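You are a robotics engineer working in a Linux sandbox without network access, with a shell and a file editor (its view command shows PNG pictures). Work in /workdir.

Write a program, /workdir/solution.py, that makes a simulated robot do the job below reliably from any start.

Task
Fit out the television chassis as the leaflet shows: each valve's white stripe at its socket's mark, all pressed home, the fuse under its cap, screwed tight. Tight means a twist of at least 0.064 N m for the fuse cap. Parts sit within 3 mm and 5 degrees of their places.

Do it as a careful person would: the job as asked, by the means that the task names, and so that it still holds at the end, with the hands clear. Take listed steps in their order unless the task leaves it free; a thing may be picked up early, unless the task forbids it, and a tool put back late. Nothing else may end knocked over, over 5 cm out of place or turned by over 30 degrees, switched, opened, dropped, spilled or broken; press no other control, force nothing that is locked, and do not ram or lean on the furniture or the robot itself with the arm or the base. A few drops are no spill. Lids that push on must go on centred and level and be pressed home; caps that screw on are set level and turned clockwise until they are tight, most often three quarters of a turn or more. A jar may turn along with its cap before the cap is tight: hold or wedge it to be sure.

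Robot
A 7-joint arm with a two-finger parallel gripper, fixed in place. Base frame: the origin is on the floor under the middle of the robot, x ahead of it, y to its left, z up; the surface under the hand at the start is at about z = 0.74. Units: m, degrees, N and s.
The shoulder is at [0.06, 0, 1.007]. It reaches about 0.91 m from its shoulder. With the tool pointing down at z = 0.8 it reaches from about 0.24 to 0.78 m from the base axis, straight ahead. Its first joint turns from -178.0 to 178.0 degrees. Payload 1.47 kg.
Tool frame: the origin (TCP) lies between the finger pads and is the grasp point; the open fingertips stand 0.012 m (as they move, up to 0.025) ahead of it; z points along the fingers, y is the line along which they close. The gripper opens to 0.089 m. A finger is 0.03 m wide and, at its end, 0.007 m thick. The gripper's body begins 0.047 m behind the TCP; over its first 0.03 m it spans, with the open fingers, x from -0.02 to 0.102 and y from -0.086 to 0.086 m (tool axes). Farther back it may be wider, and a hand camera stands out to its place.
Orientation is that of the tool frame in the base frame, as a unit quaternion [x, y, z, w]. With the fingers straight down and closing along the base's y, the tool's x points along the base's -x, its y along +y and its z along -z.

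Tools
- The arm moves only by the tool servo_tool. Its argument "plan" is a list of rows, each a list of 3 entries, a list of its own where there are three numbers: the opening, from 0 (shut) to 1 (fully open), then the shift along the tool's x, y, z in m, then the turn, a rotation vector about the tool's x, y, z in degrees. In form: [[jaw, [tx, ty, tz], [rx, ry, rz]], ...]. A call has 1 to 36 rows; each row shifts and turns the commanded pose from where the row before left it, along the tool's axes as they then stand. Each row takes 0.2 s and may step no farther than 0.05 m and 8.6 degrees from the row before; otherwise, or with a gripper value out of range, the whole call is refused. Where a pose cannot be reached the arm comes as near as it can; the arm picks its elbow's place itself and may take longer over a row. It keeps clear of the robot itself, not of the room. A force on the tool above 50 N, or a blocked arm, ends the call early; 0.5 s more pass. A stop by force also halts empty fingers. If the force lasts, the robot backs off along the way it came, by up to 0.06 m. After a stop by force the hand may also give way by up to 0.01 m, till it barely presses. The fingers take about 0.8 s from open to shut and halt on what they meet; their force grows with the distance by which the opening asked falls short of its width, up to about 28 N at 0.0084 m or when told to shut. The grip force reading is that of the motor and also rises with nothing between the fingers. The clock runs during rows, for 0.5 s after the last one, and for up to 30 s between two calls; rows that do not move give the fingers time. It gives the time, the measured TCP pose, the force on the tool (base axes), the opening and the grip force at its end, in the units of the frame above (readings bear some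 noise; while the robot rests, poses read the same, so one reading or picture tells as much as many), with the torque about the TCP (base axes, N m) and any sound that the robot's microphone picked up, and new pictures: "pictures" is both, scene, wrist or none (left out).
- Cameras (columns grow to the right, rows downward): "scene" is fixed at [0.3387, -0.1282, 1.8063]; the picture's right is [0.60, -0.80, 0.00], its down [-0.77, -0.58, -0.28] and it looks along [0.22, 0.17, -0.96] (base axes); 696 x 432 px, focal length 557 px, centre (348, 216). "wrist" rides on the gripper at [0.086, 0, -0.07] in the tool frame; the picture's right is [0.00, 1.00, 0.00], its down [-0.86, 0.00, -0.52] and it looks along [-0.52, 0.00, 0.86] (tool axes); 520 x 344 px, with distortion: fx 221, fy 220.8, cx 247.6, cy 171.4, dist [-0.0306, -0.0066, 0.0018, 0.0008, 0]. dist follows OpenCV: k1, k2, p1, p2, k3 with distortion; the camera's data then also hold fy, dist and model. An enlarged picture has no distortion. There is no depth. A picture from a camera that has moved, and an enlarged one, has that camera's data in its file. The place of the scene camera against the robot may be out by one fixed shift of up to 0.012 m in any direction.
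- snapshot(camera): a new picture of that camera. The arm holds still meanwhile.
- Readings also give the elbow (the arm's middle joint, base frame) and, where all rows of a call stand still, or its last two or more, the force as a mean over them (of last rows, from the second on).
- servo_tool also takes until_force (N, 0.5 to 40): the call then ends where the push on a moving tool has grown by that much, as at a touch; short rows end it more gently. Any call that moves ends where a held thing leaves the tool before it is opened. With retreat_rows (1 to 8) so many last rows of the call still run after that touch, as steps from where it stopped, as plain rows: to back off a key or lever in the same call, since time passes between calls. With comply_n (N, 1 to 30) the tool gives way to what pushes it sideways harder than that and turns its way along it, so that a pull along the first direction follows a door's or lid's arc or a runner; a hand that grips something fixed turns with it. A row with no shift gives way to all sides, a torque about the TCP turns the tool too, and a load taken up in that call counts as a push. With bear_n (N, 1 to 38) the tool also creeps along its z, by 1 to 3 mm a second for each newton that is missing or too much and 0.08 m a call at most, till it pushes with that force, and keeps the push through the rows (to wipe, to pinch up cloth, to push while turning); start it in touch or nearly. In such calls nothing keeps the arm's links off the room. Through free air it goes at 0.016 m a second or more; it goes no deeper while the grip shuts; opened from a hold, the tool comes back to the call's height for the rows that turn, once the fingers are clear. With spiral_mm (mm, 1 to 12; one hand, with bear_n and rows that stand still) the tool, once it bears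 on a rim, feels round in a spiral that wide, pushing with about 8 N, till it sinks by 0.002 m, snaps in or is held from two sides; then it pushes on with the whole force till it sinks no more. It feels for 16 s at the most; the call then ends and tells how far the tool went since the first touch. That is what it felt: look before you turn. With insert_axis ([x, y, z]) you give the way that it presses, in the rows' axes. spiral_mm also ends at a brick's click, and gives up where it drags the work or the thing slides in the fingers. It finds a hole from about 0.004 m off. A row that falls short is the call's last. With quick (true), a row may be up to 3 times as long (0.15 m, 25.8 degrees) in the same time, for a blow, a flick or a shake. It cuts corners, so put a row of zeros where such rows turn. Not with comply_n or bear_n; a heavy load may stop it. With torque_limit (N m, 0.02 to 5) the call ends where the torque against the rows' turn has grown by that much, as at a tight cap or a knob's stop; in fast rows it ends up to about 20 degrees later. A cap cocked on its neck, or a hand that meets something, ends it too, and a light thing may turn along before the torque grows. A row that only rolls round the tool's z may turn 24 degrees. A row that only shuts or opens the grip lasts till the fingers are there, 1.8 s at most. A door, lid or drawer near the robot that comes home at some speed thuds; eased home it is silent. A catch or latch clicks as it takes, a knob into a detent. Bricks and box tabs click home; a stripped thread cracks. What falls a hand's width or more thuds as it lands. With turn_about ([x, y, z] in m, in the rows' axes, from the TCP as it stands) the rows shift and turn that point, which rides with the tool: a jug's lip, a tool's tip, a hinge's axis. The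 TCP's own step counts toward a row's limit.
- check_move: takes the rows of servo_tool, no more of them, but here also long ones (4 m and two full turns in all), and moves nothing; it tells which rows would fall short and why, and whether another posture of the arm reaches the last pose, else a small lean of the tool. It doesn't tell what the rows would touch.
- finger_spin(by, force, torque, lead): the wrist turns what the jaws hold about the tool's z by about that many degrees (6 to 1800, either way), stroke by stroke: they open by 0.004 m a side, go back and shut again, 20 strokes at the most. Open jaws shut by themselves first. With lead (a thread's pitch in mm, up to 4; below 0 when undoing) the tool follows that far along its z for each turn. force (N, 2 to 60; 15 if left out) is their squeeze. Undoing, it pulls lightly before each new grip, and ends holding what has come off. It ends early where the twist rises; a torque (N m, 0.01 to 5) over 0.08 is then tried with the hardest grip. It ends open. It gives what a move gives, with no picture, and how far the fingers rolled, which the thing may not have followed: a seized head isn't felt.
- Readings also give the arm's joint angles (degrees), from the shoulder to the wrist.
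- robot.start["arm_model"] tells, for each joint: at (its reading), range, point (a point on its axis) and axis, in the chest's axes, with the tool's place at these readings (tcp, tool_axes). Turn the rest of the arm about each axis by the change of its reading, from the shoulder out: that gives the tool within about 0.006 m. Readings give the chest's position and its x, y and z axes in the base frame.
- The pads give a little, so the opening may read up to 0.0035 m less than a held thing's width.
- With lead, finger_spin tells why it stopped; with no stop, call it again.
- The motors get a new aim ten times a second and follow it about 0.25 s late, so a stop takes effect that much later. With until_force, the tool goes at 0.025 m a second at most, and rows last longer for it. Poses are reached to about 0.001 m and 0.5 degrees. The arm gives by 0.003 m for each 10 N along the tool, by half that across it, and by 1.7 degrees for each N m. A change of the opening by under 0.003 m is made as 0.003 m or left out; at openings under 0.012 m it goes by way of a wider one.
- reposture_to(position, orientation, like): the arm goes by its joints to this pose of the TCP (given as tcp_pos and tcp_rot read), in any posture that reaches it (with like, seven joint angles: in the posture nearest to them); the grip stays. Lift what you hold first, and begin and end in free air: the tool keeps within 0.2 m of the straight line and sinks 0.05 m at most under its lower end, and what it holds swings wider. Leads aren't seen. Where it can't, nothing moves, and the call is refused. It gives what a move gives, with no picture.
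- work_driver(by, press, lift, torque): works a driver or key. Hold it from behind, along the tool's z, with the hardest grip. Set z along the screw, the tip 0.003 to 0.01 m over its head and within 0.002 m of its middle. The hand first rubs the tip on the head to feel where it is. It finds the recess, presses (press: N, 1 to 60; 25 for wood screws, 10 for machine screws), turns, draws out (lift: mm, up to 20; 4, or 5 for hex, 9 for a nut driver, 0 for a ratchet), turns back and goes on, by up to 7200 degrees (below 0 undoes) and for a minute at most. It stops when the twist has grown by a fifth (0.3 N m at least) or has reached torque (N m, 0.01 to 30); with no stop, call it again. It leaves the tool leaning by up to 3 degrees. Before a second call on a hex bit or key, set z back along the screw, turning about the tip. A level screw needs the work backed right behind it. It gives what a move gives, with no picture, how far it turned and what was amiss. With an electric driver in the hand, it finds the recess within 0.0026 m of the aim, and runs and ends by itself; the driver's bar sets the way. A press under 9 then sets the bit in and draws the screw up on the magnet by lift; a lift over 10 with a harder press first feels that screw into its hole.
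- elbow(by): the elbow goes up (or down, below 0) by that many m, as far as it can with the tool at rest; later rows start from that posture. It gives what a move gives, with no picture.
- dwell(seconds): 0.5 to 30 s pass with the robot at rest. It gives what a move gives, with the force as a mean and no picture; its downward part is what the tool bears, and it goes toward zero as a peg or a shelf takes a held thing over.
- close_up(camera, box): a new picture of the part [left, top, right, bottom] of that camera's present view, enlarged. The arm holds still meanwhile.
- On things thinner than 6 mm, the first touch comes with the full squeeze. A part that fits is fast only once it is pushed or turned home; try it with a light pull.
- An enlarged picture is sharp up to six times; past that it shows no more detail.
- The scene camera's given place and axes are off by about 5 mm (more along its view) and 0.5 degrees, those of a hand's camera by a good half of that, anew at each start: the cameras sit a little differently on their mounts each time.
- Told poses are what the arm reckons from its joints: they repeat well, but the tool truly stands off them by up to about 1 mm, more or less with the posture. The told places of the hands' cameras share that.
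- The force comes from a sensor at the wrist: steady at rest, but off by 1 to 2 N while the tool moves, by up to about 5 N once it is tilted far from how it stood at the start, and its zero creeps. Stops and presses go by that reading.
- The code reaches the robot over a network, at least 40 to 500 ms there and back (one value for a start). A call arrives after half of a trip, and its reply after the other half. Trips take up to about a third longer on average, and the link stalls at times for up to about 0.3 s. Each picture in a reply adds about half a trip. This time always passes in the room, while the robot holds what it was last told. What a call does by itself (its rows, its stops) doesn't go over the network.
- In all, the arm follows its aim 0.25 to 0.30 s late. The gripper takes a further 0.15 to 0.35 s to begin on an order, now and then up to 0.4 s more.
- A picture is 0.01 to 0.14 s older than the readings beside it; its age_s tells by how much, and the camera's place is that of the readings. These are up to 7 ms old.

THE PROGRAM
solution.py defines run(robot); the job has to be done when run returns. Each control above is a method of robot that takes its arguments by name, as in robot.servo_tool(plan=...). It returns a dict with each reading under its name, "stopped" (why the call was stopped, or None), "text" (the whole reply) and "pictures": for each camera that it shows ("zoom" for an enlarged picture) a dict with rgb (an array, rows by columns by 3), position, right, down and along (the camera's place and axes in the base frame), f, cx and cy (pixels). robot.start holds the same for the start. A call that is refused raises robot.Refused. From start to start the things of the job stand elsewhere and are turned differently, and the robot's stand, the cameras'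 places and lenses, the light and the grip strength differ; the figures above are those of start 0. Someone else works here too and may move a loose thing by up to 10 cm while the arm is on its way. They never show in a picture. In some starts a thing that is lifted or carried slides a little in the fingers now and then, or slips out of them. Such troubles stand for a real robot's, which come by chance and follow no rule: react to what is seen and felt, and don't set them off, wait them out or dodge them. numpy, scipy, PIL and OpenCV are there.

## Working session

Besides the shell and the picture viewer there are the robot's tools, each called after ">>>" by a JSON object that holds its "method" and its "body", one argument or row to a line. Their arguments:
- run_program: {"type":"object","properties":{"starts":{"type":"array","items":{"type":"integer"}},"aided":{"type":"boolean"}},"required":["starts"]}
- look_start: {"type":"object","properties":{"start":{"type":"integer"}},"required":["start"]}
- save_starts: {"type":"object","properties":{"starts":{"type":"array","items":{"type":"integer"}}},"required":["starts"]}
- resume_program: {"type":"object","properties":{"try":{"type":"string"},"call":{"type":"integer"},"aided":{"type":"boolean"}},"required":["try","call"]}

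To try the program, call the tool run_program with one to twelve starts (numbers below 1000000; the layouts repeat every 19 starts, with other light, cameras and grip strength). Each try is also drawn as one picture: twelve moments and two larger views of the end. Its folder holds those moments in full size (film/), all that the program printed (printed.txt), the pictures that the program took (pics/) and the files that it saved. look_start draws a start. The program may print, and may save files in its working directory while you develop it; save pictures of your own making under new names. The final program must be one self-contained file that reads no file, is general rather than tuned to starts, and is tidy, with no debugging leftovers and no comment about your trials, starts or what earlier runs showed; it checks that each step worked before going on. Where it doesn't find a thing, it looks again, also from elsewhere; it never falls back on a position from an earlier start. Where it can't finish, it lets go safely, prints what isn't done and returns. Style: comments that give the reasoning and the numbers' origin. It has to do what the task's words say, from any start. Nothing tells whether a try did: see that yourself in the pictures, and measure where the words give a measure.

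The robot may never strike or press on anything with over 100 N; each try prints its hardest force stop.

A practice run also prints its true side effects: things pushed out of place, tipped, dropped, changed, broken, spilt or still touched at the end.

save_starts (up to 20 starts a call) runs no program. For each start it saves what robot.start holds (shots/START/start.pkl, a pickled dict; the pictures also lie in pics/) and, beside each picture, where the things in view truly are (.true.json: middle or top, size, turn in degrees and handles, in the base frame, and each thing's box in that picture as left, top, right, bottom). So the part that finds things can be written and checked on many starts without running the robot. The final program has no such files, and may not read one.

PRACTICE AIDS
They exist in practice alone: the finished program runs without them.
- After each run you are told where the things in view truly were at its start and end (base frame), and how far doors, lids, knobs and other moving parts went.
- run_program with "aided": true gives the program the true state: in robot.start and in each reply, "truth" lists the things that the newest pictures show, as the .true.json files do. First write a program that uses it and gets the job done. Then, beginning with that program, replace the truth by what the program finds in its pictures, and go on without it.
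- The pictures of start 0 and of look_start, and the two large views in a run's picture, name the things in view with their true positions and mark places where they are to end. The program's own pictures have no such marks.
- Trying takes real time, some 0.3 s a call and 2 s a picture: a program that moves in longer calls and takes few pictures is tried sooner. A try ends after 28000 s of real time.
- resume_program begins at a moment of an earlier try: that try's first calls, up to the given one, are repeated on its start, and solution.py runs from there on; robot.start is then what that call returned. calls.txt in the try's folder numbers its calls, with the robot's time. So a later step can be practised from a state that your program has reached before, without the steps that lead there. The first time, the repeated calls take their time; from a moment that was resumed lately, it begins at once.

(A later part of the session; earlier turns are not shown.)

View /workdir/dev/m.png

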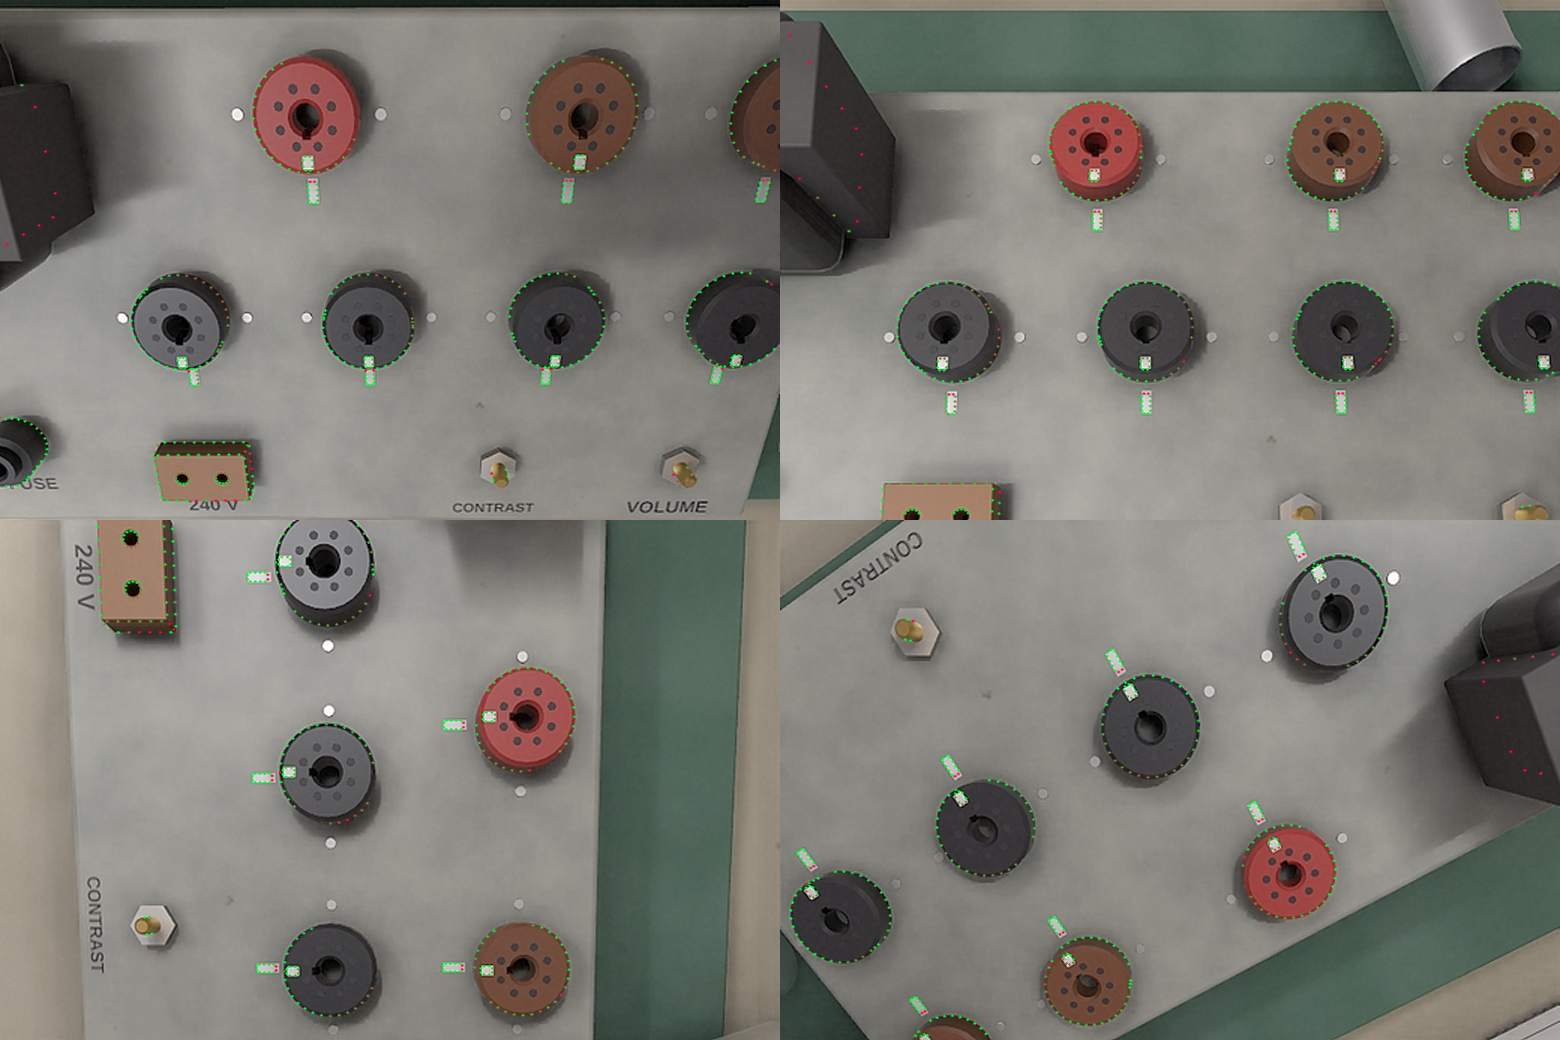

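```bash
cd /workdir; ls; wc -l src/*.py dev/*.py; cat build.sh
```

```text
build.sh
dev
pics
runs
shots
solution.py
src
start0
   172 src/10_head.py
   281 src/20_model.py
   232 src/30_vision.py
   238 src/40_bench.py
    44 dev/ba.py
    50 dev/ba2.py
   111 dev/base.py
     8 dev/data.py
    21 dev/e1.py
    10 dev/e2.py
    55 dev/e3.py
    30 dev/e4.py
    36 dev/e5.py
    26 dev/e6.py
    51 dev/e7.py
    18 dev/e8.py
    44 dev/e9.py
    31 dev/fitdev.py
    17 dev/meas.py
     8 dev/mont.py
    22 dev/rect.py
   923 dev/sol.py
    32 dev/tv.py
  2460 total
#!/bin/sh
cd /workdir; cat src/*.py > dev/sol.py
```

```bash
cd /workdir; cat src/10_head.py src/20_model.py
```

```text
"""Fit out the television chassis in the order of its leaflet.

The program keeps a model of the bench: every fixture and part is a rigid shape with a pose.
Poses come from the wrist camera alone, by fitting the shapes' edges to several pictures.
Grasps and paths are checked against that model. Each part is looked at, picked up, looked at
in the hand, pressed home by force readings, and looked at again. A part that cannot go
straight to its place is first set down in a better pose.

Lengths are in metres and angles in degrees, except in the shape tables, which are in mm.
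"""
import itertools

import cv2
import numpy as np
from scipy.spatial.transform import Rotation

MM = 1e-3
X, Y, Z = np.eye(3)


class Trouble(Exception):
    """A step did not work. The caller lets go safely, looks again and tries anew."""


# ---------------------------------------------------------------------------------------------
# Geometry
# ---------------------------------------------------------------------------------------------

def norm(v):
    return np.linalg.norm(v, axis=-1)


def unit(v):
    v = np.asarray(v, float)
    return v / np.maximum(norm(v), 1e-12)[..., None]


def dot(a, b):
    return np.einsum("...i,...i->...", a, b)


def cross(a, b):
    """Like np.cross, but several times faster on small arrays."""
    a, b = np.asarray(a), np.asarray(b)
    return a[..., [1, 2, 0]] * b[..., [2, 0, 1]] - a[..., [2, 0, 1]] * b[..., [1, 2, 0]]


def rotation(vector):
    """Rotation matrices of rotation vectors (radians)."""
    vector = np.asarray(vector, float)
    return Rotation.from_rotvec(vector.reshape(-1, 3)).as_matrix().reshape(vector.shape + (3,))


def rotation_vector(R):
    return Rotation.from_matrix(R.reshape(-1, 3, 3)).as_rotvec().reshape(R.shape[:-1])


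def turn(axis, degrees):
    return rotation(np.radians(degrees)[..., None] * axis)


def swing(a, b):
    """The shortest rotation that takes the direction a to b."""
    return rotation(unit(cross(a, b)) * np.radians(angle(a, b))[..., None])


def angle(a, b):
    return np.degrees(np.arccos(np.clip(dot(unit(a), unit(b)), -1, 1)))


def azimuth(v):
    return np.degrees(np.arctan2(v[..., 1], v[..., 0]))


def heading(degrees):
    return turn(Z, degrees)[..., 0]


def wrap(degrees):
    return (degrees + 180) % 360 - 180


def grid(*axes):
    """All combinations of the values, one to a row."""
    return np.stack(np.meshgrid(*axes, indexing="ij"), -1).reshape(-1, len(axes))


def pose(R, p):
    """4 x 4 poses from rotations and positions; batches broadcast."""
    R, p = np.asarray(R), np.asarray(p)
    T = np.zeros(np.broadcast_shapes(R.shape[:-2], p.shape[:-1]) + (4, 4))
    T[..., :3, :3], T[..., :3, 3], T[..., 3, 3] = R, p, 1
    return T


def shift(p):
    return pose(np.eye(3), p)


def inverse(T):
    R = np.swapaxes(T[..., :3, :3], -1, -2)
    return pose(R, -(R @ T[..., :3, 3:])[..., 0])


def apply(T, points):
    """Points (n, 3) under poses (..., 4, 4), giving (..., n, 3)."""
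    return np.atleast_2d(points) @ np.swapaxes(T[..., :3, :3], -1, -2) + T[..., None, :3, 3]


def nudge(T, move, spin, about):
    """The pose T turned by the rotation vector spin about a point, then moved."""
    R = rotation(spin)
    return pose(R, about + move - R @ about) @ T


class Solids:
    """A set of boxes and cylinders; each is a pose, three half sizes and a flag for round."""

    def __init__(self, poses, half, round_):
        self.poses = np.reshape(poses, (-1, 4, 4))
        self.half = np.reshape(half, (-1, 3))
        self.round = np.asarray(round_, bool)

    @staticmethod
    def join(sets):
        return Solids(*(np.concatenate(column) for column in
                        zip(*((s.poses, s.half, s.round) for s in sets))))

    def placed(self, T):
        return Solids(T @ self.poses, self.half, self.round)

    def only(self, keep):
        return Solids(self.poses[keep], self.half[keep], self.round[keep])

    def distances(self, points):
        """Signed distance of each point (n, 3) from each solid, as (solids, n)."""
        local = np.abs(apply(inverse(self.poses), points))
        over = local - self.half[:, None]
        over[self.round, :, :2] = (np.hypot(local[self.round, :, 0], local[self.round, :, 1])
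                                   - self.half[self.round, :1])[..., None] * [1, 0] - [0, 1]
        outside = np.maximum(over, 0)
        deepest = np.maximum(np.maximum(over[..., 0], over[..., 1]), over[..., 2])
        return np.sqrt(dot(outside, outside)) + np.minimum(deepest, 0)

    def near(self, points, radius):
        return self.only(self.distances(points).min(1) < radius)

    def hide(self, points, eye):
        """Which points a solid hides from the eye. Solids are shrunk by 1 mm so that they do
        not hide their own faces, and one that holds the point (glass) is looked through."""
        if not len(points) or not len(self.half):
            return np.zeros(len(points), bool)
        half = np.maximum(self.half - MM, 0.2 * MM)[:, None]
        back = inverse(self.poses)
        start = apply(back, points)
        ray = apply(back, eye) - start + 1e-12
        ends = (-half - start) / ray, (half - start) / ray
        enter, leave = np.minimum(*ends).max(-1), np.maximum(*ends).min(-1)
        a, b = dot(ray[..., :2], ray[..., :2]), dot(ray[..., :2], start[..., :2])
        c = dot(start[..., :2], start[..., :2]) - half[..., 0] ** 2
        root = np.sqrt(np.maximum(b * b - a * c, 0))
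        enter = np.where(self.round[:, None], np.maximum(enter, (-b - root) / a), enter)
        leave = np.where(self.round[:, None], np.minimum(leave, (-b + root) / a), leave)
        return ((0 < enter) & (enter < leave) & (enter < 1)).any(0)

    def top(self, points, floor):
        """Height of the highest upright solid over each point, or floor where there is none."""
        local = np.abs(apply(inverse(self.poses), points))
        over = (local[..., :2] <= self.half[:, None, :2]).all(-1)
        return np.where(over, (self.poses[:, 2, 3] + self.half[:, 2])[:, None], floor).max(0)


# ---------------------------------------------------------------------------------------------
# The kit: colours and shapes
# ---------------------------------------------------------------------------------------------

# Mean and spread of log(red / green), log(blue / green) and log brightness, measured in
# pictures against the chassis's grey and the light nearby, so that cast and shadows drop out.
COLOURS = {
    "table": ((0.075, -0.085, 0.05), (0.02, 0.025, 0.15)),
    "mat": ((-0.29, -0.10, -0.70), (0.06, 0.04, 0.25)),
    "wood": ((0.22, -0.24, -0.10), (0.04, 0.05, 0.25)),
    "chassis": ((0.0, 0.0, 0.0), (0.015, 0.02, 0.15)),
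    "paper": ((0.04, 0.06, 0.30), (0.025, 0.03, 0.40)),
    "metal": ((0.02, 0.08, 0.0), (0.04, 0.04, 0.50)),
    "glass": ((0.0, 0.05, -0.8), (0.06, 0.07, 0.60)),
    "black": ((0.02, 0.08, -1.0), (0.04, 0.05, 0.40)),
    "brown": ((0.42, -0.15, -0.6), (0.10, 0.06, 0.40)),
    "red": ((0.85, 0.03, -0.4), (0.20, 0.08, 0.40)),
    "blue": ((-0.40, 0.60, -0.4), (0.20, 0.20, 0.50)),
    "cream": ((0.07, -0.17, 0.30), (0.04, 0.05, 0.35)),
    "gold": ((0.25, -0.60, 0.0), (0.08, 0.20, 0.40)),
    "white": ((0.03, 0.03, 0.35), (0.03, 0.03, 0.35)),
    "hole": ((0.0, 0.03, -0.9), (0.15, 0.10, 0.50)),
}
COLOUR_NAMES = list(COLOURS)
GROUNDS = 4  # the first four colours are what parts lie on


class Shape:
    """A rigid shape as the camera and the planner need it. Built in mm, kept in m.

    edges:  point, tangent, the normals of the two faces that meet there, and whether the edge
            is sharp (seen whenever one face is) or smooth (seen only as part of the outline)
    paint:  point, normal, area and colour of patches of the surface
    solids: boxes and cylinders that enclose it
    """
    FACETS = 32  # round things as 32-gons are true to 0.1 mm

    def __init__(self, spacing=4):
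        self.spacing = spacing
        self.edges, self.paint = np.zeros((0, 13)), np.zeros((0, 8))
        self.solids = Solids([], [], [])

    def add_edges(self, points, tangent, face, other_face, sharp):
        columns = np.broadcast_arrays(points * MM, tangent, face, other_face)
        rows = np.concatenate(columns, -1).reshape(-1, 12)
        self.edges = np.r_[self.edges, np.c_[rows, np.full(len(rows), sharp)]]

    def add_paint(self, points, normal, area, colour):
        rows = np.concatenate(np.broadcast_arrays(points * MM, normal), -1).reshape(-1, 6)
        extra = [area / len(rows), COLOUR_NAMES.index(colour)]
        self.paint = np.r_[self.paint, np.c_[rows, np.tile(extra, (len(rows), 1))]]

    def between(self, a, b, spacing):
        count = max(1, round(float(norm(np.subtract(b, a))) / spacing))
        return np.linspace(a, b, 2 * count + 1)[1::2]

    def solid(self, low, high, round_=False):
        low, high = np.array(low) * MM, np.array(high) * MM
        self.solids = Solids.join([self.solids,
                                   Solids(shift((low + high) / 2), (high - low) / 2, [round_])])
        return self

    def rod(self, radius, bottom, top, at=(0, 0)):
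        return self.solid((at[0] - radius, at[1] - radius, bottom),
                          (at[0] + radius, at[1] + radius, top), True)

    def lathe(self, *profile, at=(0, 0)):
        """A surface of revolution. The profile runs outward and upward; each entry is radius,
        height, whether that ring is sharp, and the colour from there to the next ring."""
        def revolve(r, z, count, phase=0.0):
            return heading((np.arange(count) + phase) * 360 / count) * r + z * Z

        centre = np.array([*at, 0])
        rings = np.array([entry[:2] for entry in profile], float)
        slopes = unit(np.diff(rings, axis=0))
        normals = np.c_[slopes[:, 1], -slopes[:, 0]]
        for k, (r, z, sharp, colour) in enumerate(profile):
            count = int(np.clip(2 * np.pi * r / 2.5, 12, self.FACETS))
            if r > 0 and sharp is not None:
                sides = normals[max(k - 1, 0)], normals[min(k, len(normals) - 1)]
                self.add_edges(centre + revolve(r, z, count), cross(Z, revolve(1, 0, count)),
                               revolve(*sides[0], count), revolve(*sides[1], count), sharp)
            if k == len(normals):
                break
            length = norm(rings[k + 1] - rings[k])
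            if abs(slopes[k, 1]) > 0.3 and length > 2.5:
                for r, z in self.between(rings[k], rings[k + 1], self.spacing):
                    self.add_edges(centre + revolve(r, z, self.FACETS),
                                   revolve(*slopes[k], self.FACETS),
                                   revolve(*normals[k], self.FACETS, -0.5),
                                   revolve(*normals[k], self.FACETS, 0.5), False)
            if colour:
                bands = self.between(rings[k], rings[k + 1], 2 * self.spacing)
                for n, (r, z) in enumerate(bands):
                    count = 10 if r > 6 else 5
                    self.add_paint(centre + revolve(r, z, count, n / 2),
                                   revolve(*normals[k], count, n / 2),
                                   2 * np.pi * r * length / len(bands), colour)
        return self

    def ring(self, radius, height, at=(0, 0)):
        """A circle drawn on a face that looks up."""
        return self.lathe((radius, height, True, None), (0, height, None, None), at=at)

    def label(self, low, high, height):
        """A rectangle drawn on a face that looks up."""
        corners = [np.array([x, y, height]) for x, y in
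                   (low, (high[0], low[1]), high, (low[0], high[1]))]
        for a, b in zip(corners, corners[1:] + corners[:1]):
            self.add_edges(self.between(a, b, 2), unit(b - a), Z, Z, True)
        return self

    def box(self, low, high, colour=None, bevel=0.0, sharp=True):
        """A box; the outline of a bevelled one lies a little inside its corners."""
        centre, half = np.add(low, high) / 2, np.subtract(high, low) / 2
        for along, u, v in ((X, Y, Z), (Y, Z, X), (Z, X, Y)):
            for a, b in itertools.product((u, -u), (v, -v)):
                middle, reach = centre + (a + b) * (half - 0.2 * bevel), along * (half - bevel)
                self.add_edges(self.between(middle - reach, middle + reach, self.spacing),
                               along, a, b, sharp)
            spots = [self.between(-w * half, w * half, 2 * self.spacing) for w in (u, v)]
            for face in (along, -along) if colour else ():
                self.add_paint(centre + face * half + spots[0][:, None] + spots[1], face,
                               4 * (u @ half) * (v @ half), colour)
        return self.solid(low, high)


def valve(base, radius, shoulder, top):
    """A valve; height 0 is the underside of its base, below which the spigot reaches 12 mm."""
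    glass = [(13.5, 21, None, "glass"), (radius, 28, False, "glass")] if radius > 15 else \
        [(radius, 21, None, "glass")]
    return (Shape()
            .lathe((0, 0, None, None), (14.5, 0, True, base), (14.5, 20, True, None),
                   (13.5, 21, None, None))
            .lathe(*glass, (radius, shoulder, False, "glass"),
                   (0.8 * radius, top - 3.5, False, "glass"), (0.35 * radius, top, False, "glass"),
                   (0, top, None, None))
            .rod(4, -12, 0).rod(14.5, 0, 21).rod(radius, 25 if radius > 15 else 21, top - 3)
            .rod(0.8 * radius, top - 3, top))


def cup(colour, radius, height, chamfer, bore, hole=0):
    """A cap or can, open below, perhaps with a hole in its top."""
    return (Shape(min(4, height / 6))
            .lathe((0, 0, None, "hole"), (bore, 0, True, colour), (radius, 0, True, colour),
                   (radius, height - chamfer, False, colour),
                   (radius - chamfer, height, True, colour), (hole, height, True, None))
            .rod(radius, 0, height))


class Kind:
    """A kind of part.

    span:    heights on its axis between which the fingers may hold it
    width:   what the closed fingers then measure
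    mouth:   how far above its home it first meets its seat
    push:    the force that seats it (N): a fifth or more above that at which it snaps in
    """

    def __init__(self, name, shape, count, span, width, mouth, push):
        self.name, self.shape, self.count, self.push = name, shape, count, push
        self.span, self.width, self.mouth = np.array(span) * MM, width * MM, mouth * MM
        solids = shape.solids
        self.bottom = (solids.poses[:, 2, 3] - solids.half[:, 2]).min()
        self.top = (solids.poses[:, 2, 3] + solids.half[:, 2]).max()
        self.middle = (self.bottom + self.top) / 2 * Z
        self.size = np.hypot((self.top - self.bottom) / 2, solids.half[:, :2].max())


# Sizes are measured in close-ups; heights of seats and snap forces by touch.
TALL = Kind("tall valve", valve("brown", 14.5, 68, 77), 2, (22, 68), 29, 12, 27)
SHORT = Kind("short valve", valve("black", 13.5, 46, 55), 4, (2, 46), 28.5, 12, 27)
FAT = Kind("fat valve", valve("red", 19, 68, 77.5).rod(4, 77, 86).lathe(
    (4, 78, None, "white"), (4, 86, True, "white"), (0, 86, None, None)), 1, (28, 68), 38, 12, 27)
CAN = Kind("screening can", cup("metal", 19, 73, 2, 18, hole=8), 4, (2, 71), 38, 66, 20)
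TOP_CAP = Kind("top cap", cup("white", 9, 16, 1.5, 5.4), 1, (0, 14.5), 18, 9.3, 15)
FUSE_CAP = Kind("fuse cap", cup("red", 11, 22, 1.5, 8), 1, (0, 20.5), 22, 15, 3)
KNOB = Kind("knob", Shape(3).lathe(
    (0, 0, None, "hole"), (3.5, 0, True, "cream"), (15, 0, True, "cream"),
    (15, 8, False, "cream"), (13.5, 15, True, "cream"), (7, 19, True, "gold"),
    (0, 19, None, None)).rod(15, 0, 15).rod(10, 15, 19), 2, (0, 11), 30, 14, 22)
FUSE = Kind("fuse", Shape(2).lathe(
    (0, 0, None, "white"), (3.15, 0, True, "white"), (3.15, 32, True, "white"),
    (0, 32, None, None)).rod(3.15, 0, 32), 1, (0, 32), 6.3, 22, 4)
SELECTOR = Kind("voltage selector", Shape(3).box((-7, -14, 0), (7, 14, 20), "blue", 2, False),
                1, (1.5, 18.5), 28, 10, 22)
for pin in ((0, -8), (0, 8)):
    SELECTOR.shape.rod(2, -10, 0, pin).lathe(
        (0, -10, None, None), (2, -10, False, "gold"), (2, 0, None, None), at=pin)
VALVES = (TALL, FAT, SHORT)
KINDS = (*VALVES, CAN, TOP_CAP, FUSE_CAP, KNOB, FUSE, SELECTOR)

# The chassis's frame: the middle of its top, x toward the back row, so that the marks lie
# toward -x of their sockets. Seats are (x, y, height of the seated part's underside).
SEATS = {
    TALL: [(66, -145, 10.9), (66, -79, 10.9)],
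    FAT: [(66, 7, 10.9)],
    SHORT: [(-2, y, 10.9) for y in (-145, -79, -11, 57)],
    CAN: [(-2, y, 0) for y in (-145, -79, -11, 57)],
    TOP_CAP: [(66, 7, 87.8)],
    SELECTOR: [(-66, 57, 10)],
    FUSE: [(-54.7, 132, 0)],
    FUSE_CAP: [(-54.7, 132, 14.3)],
    KNOB: [(-66, -137, 2.5), (-66, -63, 2.5)],
}
CHASSIS_HEIGHT, MAT_HEIGHT, WOOD_HEIGHT = 38 * MM, 8 * MM, 14 * MM
RACK_HOLES = grid((-95, -31, 33, 97), (-35, 35))


def chassis_shape():
    shape = Shape(12).solid((-95, -167, -38), (95, 167, 0))
    shape.box((35.5, 94, 0), (75, 156.5, 57.3)).solid((20, 96, 0), (91, 143, 50))  # transformer
    shape.spacing = 4
    for kind, colour in ((TALL, "brown"), (FAT, "red"), (SHORT, "black")):
        for x, y, _ in SEATS[kind]:
            shape.rod(16, 0, 11, (x, y)).lathe(
                (16, 0, True, colour), (16, 11, False, colour), (5.5, 11, None, None), at=(x, y))
            shape.label((x - 15, y - 1.5), (x - 11, y + 1.5), 11.5)
            shape.label((x - 27.5, y - 1.5), (x - 20.5, y + 1.5), 0.3)
    x, y, _ = SEATS[SELECTOR][0]
    shape.box((x - 11, y - 18, 0), (x + 11, y + 18, 10))
    shape.ring(2.6, 10, (x, y - 8)).ring(2.6, 10, (x, y + 8))
    at = SEATS[FUSE][0][:2]
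    shape.rod(11, 0, 16, at).rod(7.3, 16, 22, at).ring(3.55, 20.8, at).lathe(
        (11, 0, True, "black"), (11, 15.8, False, "black"), (7.3, 15.8, None, None), at=at)
    for x, y, _ in SEATS[KNOB]:
        shape.rod(8, 0, 3, (x, y)).rod(3, 3, 16, (x, y)).lathe(
            (3, 4, None, None), (3, 14, None, None), at=(x, y))
    for x, y in grid((-88, -40, 32), (-158, -110, -45, 25, 85)):
        shape.add_paint(np.array([x, y, 0]), Z, 800, "chassis")
    return shape


def rack_shape():
    shape = Shape(10).box((-125, -65, -14), (125, 65, 0))
    for hole in RACK_HOLES:
        shape.ring(10.25, 0, hole)
    return shape


CHASSIS, RACK = chassis_shape(), rack_shape()
MAT = Shape(20).box((-135, -360, -8), (135, 360, 0))
BLOCK = Shape(6).box((-50, -23, -14), (50, 23, 0))
TABLE = Shape().solid((-450, -1200, -100), (800, 1200, 0))
# The leaflet is an A3 board. Its frame: the middle of its lower edge, x up along the board.
LEAFLET = Shape(15).box((0, -210, -3), (300, 210, 0)).solid((0, -210, -120), (300, 210, 0))
LEAFLET_SLOPE = 60


class Body:
    """A shape at a pose. For a part, kind is set, and seat once it has been put there."""

    def __init__(self, shape, T, kind=None):
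        self.shape, self.T, self.kind = shape, T, kind
        self.seat = None

    @property
    def axis(self):
        return self.T[:3, 2]

    @property
    def middle(self):
        return apply(self.T, self.kind.middle if self.kind else np.zeros(3))[0]

    @property
    def solids(self):
        return self.shape.solids.placed(self.T)

    def flipped(self):
        """The same part with its ends exchanged."""
        return part_at(self.kind, self.T @ pose(turn(Y, 180), 2 * self.kind.middle))


def part_at(kind, T):
    return Body(kind.shape, T, kind)


def solids_of(bodies):
    return Solids.join([TABLE.solids.only([])] + [body.solids for body in bodies])
```

```bash
cd /workdir; cat src/30_vision.py
```

```text
# ---------------------------------------------------------------------------------------------
# Seeing: pictures, and shapes fitted to them
# ---------------------------------------------------------------------------------------------

class Optics:
    """What all pictures share: the error of the camera's mount (a shift and a rotation vector
    in the camera's axes), the hue of the chassis's grey, and the table's hue against that."""

    def __init__(self):
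        self.mount = np.zeros(6)
        self.grey = np.zeros(2)
        self.colours = np.array(list(COLOURS.values()))


class View:
    """An enlarged (and so undistorted) wrist picture; in_front holds the hand's own solids."""

    def __init__(self, picture, optics, in_front=None):
        self.optics, self.in_front = optics, in_front
        self.rgb = np.asarray(picture["rgb"])
        self.size = np.array(self.rgb.shape[1::-1])
        self.f = picture["f"]
        self.centre = np.array([picture["cx"], picture["cy"]]) - 0.5  # pixel centres are whole
        self.told_eye = np.array(picture["position"])
        self.told_axes = np.array([picture["right"], picture["down"], picture["along"]])
        self.contrast = self.shares = None
        self.remount()

    def remount(self):
        self.eye = self.told_eye + self.optics.mount[:3] @ self.told_axes
        self.axes = rotation(self.optics.mount[3:]).T @ self.told_axes

    def project(self, points):
        local = (points - self.eye) @ self.axes.T
        return self.centre + self.f * local[..., :2] / np.maximum(local[..., 2:], MM)

    def on_plane(self, pixels, height):
        ray = np.c_[(pixels - self.centre) / self.f, np.ones(len(pixels))] @ self.axes
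        return self.eye + ray * (height - self.eye[2]) / np.minimum(ray[:, 2:], -0.01)

    def shows(self, points, border=3):
        pixels = self.project(points)
        return ((pixels > border) & (pixels < self.size - border)).all(-1)

    def sample(self, image, pixels):
        """Values of an image of this view's size at pixels (rows, columns, 2)."""
        return cv2.remap(image, pixels.astype(np.float32), None, cv2.INTER_LINEAR,
                         borderMode=cv2.BORDER_REPLICATE)

    def gradients(self):
        """Products gxx, gxy, gyy of the log colour's gradient, in units of a weak edge: three
        times the grain, or 2 % a pixel. The offset of 20 keeps dark grain from counting."""
        if self.contrast is None:
            image = np.log(cv2.GaussianBlur(self.rgb.astype(np.float32), (0, 0), 0.9) + 20)
            gx, gy = (cv2.Sobel(image, -1, *order, scale=1 / 8) for order in ((1, 0), (0, 1)))
            products = np.dstack([dot(gx, gx), dot(gx, gy), dot(gy, gy)])
            grain = np.median(products[::4, ::4, 0] + products[::4, ::4, 2])
            self.contrast = products / np.float32(max(9 * grain, 0.02 ** 2))
        return self.contrast

    def hues(self):
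        """log(red / green), log(blue / green) and log brightness, at half the resolution."""
        small = cv2.resize(self.rgb.astype(np.float32), None, fx=0.5, fy=0.5,
                           interpolation=cv2.INTER_AREA)
        r, g, b = np.moveaxis(np.log(cv2.GaussianBlur(small, (0, 0), 0.6) + 4), -1, 0)
        grey = self.optics.grey
        return np.dstack([r - g - grey[0], b - g - grey[1], (r + g + b) / 3]).astype(np.float32)

    def features(self):
        """The hues, with brightness taken against the light that falls on the ground nearby."""
        hues = self.hues()
        light = weight = 0
        for mean, spread in self.optics.colours[:GROUNDS].astype(np.float32):
            off = (hues[..., :2] - mean[:2]) / spread[:2]
            match = np.exp(-dot(off, off) / 4) + np.float32(1e-4)
            light, weight = light + match * (hues[..., 2] - mean[2]), weight + match
        blur = 0.1 * self.f / 2 / 4  # a tenth of a radian: some 3 cm on the bench
        both = cv2.resize(np.dstack([light, weight]), None, fx=0.25, fy=0.25,
                          interpolation=cv2.INTER_AREA)
        both = cv2.resize(cv2.GaussianBlur(both, (0, 0), blur), hues.shape[1::-1])
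        hues[..., 2] -= both[..., 0] / both[..., 1]
        return hues

    def colour_shares(self):
        """For each pixel and colour, its odds (0 to 255) against the ground colours."""
        if self.shares is None:
            features = self.features()
            likely = []
            for mean, spread in self.optics.colours.astype(np.float32):
                off = (features - mean) / spread
                likely.append((1 + dot(off, off) / 6) ** -4.5 / spread.prod())  # Student's t
            likely = np.dstack(likely)
            rivals = likely[..., :GROUNDS].sum(-1, keepdims=True) + 8  # 8: any other colour
            rivals = rivals + likely * (np.arange(len(COLOURS)) >= GROUNDS)
            self.shares = (255 * likely / rivals).astype(np.uint8)
        return self.shares

    def cells(self, points):
        """Row and column of points in the half-resolution images."""
        pixels = ((self.project(points) + 0.5) / 2).astype(int)
        pixels = np.clip(pixels, 0, self.size // 2 - 1)
        return pixels[..., 1], pixels[..., 0]

    def colour_at(self, points, colour):
        return self.colour_shares()[(*self.cells(points), colour)] / 255

    def sees(self, points, solids):
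        """Which points lie in the picture with nothing in front of them."""
        seen = self.shows(points)
        if seen.any():
            if self.in_front is not None:
                solids = Solids.join([solids, self.in_front])
            centre = points[seen].mean(0)
            radius = norm(points[seen] - centre).max() + 0.02
            solids = solids.near(np.linspace(centre, self.eye, 12), radius)
            seen[seen] = ~solids.hide(points[seen], self.eye)
        return seen


def visible_edges(body, view, solids):
    """Indices of the body's edge points that the view shows."""
    edges = body.shape.edges
    rays = unit(apply(inverse(body.T), view.eye) - edges[:, :3])
    first, second = dot(rays, edges[:, 6:9]), dot(rays, edges[:, 9:12])
    drawn = np.where(edges[:, 12] > 0, np.maximum(first, second) > 0.1, first * second < 0)
    chosen = np.flatnonzero(drawn & (np.abs(dot(rays, edges[:, 3:6])) < 0.95))
    return chosen[view.sees(apply(body.T, edges[chosen, :3]), solids)]


def match_edges(body, view, chosen, spread):
    """Search the picture across each edge point for an edge that runs the same way.

    Returns the points, the directions searched, the offsets found along them and their
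    support (0 to 1). Edges near the expected place count more, by a bell of that spread.
    """
    edges = body.shape.edges[chosen]
    points = apply(body.T, edges[:, :3])
    tangents = edges[:, 3:6] @ body.T[:3, :3].T
    across = unit(cross(points - view.eye, tangents))
    pixels = view.project(points)
    normal = unit(view.project(points + 0.1 * MM * tangents) - pixels)[:, ::-1] * [-1, 1]
    scale = dot(view.project(points + 0.1 * MM * across) - pixels, normal) / (0.1 * MM)
    spread = np.maximum(spread * np.abs(scale), 0.7)[:, None]  # now in pixels
    reach = int(min(2.5 * spread.max() + 2, 45))
    steps = np.arange(-reach, reach + 1.0)
    g = view.sample(view.gradients(), pixels[:, None] + steps[:, None] * normal[:, None])
    nx, ny = normal[:, :1], normal[:, 1:]
    power = np.maximum(g[..., 0] * nx * nx + 2 * g[..., 1] * nx * ny + g[..., 2] * ny * ny, 0)
    strength = np.sqrt(power)
    aligned = np.maximum(power - 3 * (g[..., 0] + g[..., 2] - power), 0)[:, 1:-1]
    before, here, after = strength[:, :-2], strength[:, 1:-1], strength[:, 2:]
    peak = (here > before) & (here >= after)
    where = steps[1:-1] + peak * (after - before) / np.maximum(4 * here - 2 * (before + after), 1e-6)
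    weight = peak * aligned / (aligned + 1) * np.exp(-0.5 * (where / spread) ** 2)
    pull = weight * np.sqrt(here)  # between two edges, lean toward the stronger
    offsets = dot(pull, where) / (pull.sum(1) + 1e-9) / scale
    return points, across, offsets, weight.max(1)


def fit(body, views, others, spreads, free=None, with_mount=False):
    """Move the body till its edges lie on those of the pictures, from coarse to fine (mm).

    free: rows (move, spin) that span the motions allowed; all six if left out.
    with_mount: also correct the camera's mount, which needs views from all round.
    """
    free = np.eye(6) if free is None else np.array(free, float)
    count = len(free) + 6 * with_mount
    arm = max(0.015, body.shape.solids.half.max())
    damping = 0.3 * np.r_[free ** 2 @ np.repeat([1, arm ** 2], 3), np.repeat([0.3, 0.01], 3)]
    for step, spread in enumerate(spreads):
        if step % 3 == 0:
            solids = Solids.join([others, body.solids])
            chosen = [visible_edges(body, view, solids) for view in views]
        normal, pull = np.diag(damping[:count]), np.zeros(count)
        for view, indices in zip(views, chosen):
            if len(indices):
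                points, across, offsets, weights = match_edges(body, view, indices, spread * MM)
                J = np.c_[across, cross(points - body.middle, across)] @ free.T
                if with_mount:
                    J = np.c_[J, -across @ view.axes.T,
                              -cross(points - view.eye, across) @ view.axes.T]
                normal += (J.T * weights) @ J
                pull += (J.T * weights) @ offsets
        # Soft matches pull only part of the way, so each step is lengthened.
        change = 1.4 * np.linalg.solve(normal, pull)
        motion = change[:len(free)] @ free
        body.T = nudge(body.T, motion[:3], motion[3:], body.middle)
        if with_mount:
            views[0].optics.mount += change[-6:]
            for view in views:
                view.remount()
    return body


def edge_support(body, views, others, spread=0.5):
    """The support of every edge point that the views show."""
    solids = Solids.join([others, body.solids])
    found = [match_edges(body, view, chosen, spread * MM)[3] for view in views
             for chosen in [visible_edges(body, view, solids)] if len(chosen)]
    return np.concatenate(found) if found else np.zeros(1)


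def colour_match(shape, poses, views, solids=None):
    """For each pose, the share of the shape's picture that has the right colour. With solids,
    for one pose only, hidden patches are left out."""
    paint = shape.paint
    colours = paint[:, 7].astype(int)
    centres = apply(poses, paint[:, :3].mean(0))[:, 0]
    total, area = np.zeros(len(poses)), np.full(len(poses), 1e-9)
    for view in views:
        shown = np.flatnonzero(view.shows(centres, 10))
        for some in np.array_split(shown, len(shown) // 2000 + 1) if len(shown) else ():
            points = apply(poses[some], paint[:, :3])
            toward = (unit(view.eye - centres[some])[:, None] @ poses[some, :3, :3])[:, 0]
            weights = np.maximum(toward @ paint[:, 3:6].T, 0) ** 1.5 * paint[:, 6]
            weights *= view.shows(points) if solids is None else view.sees(points[0], solids)
            total[some] += dot(weights, view.colour_at(points, colours))
            area[some] += weights.sum(1)
    return total / area


def mosaic(views, points, colours, solids=None):
    """How far each point looks like one of the colours, as a mean over the views."""
    total, count = np.zeros(len(points)), np.full(len(points), 1e-9)
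    for view in views:
        shown = view.shows(points) if solids is None else view.sees(points, solids)
        cells = view.cells(points[shown])
        total[shown] += view.colour_shares()[cells][:, colours].max(1) / 255
        count[shown] += 1
    return total / count
```

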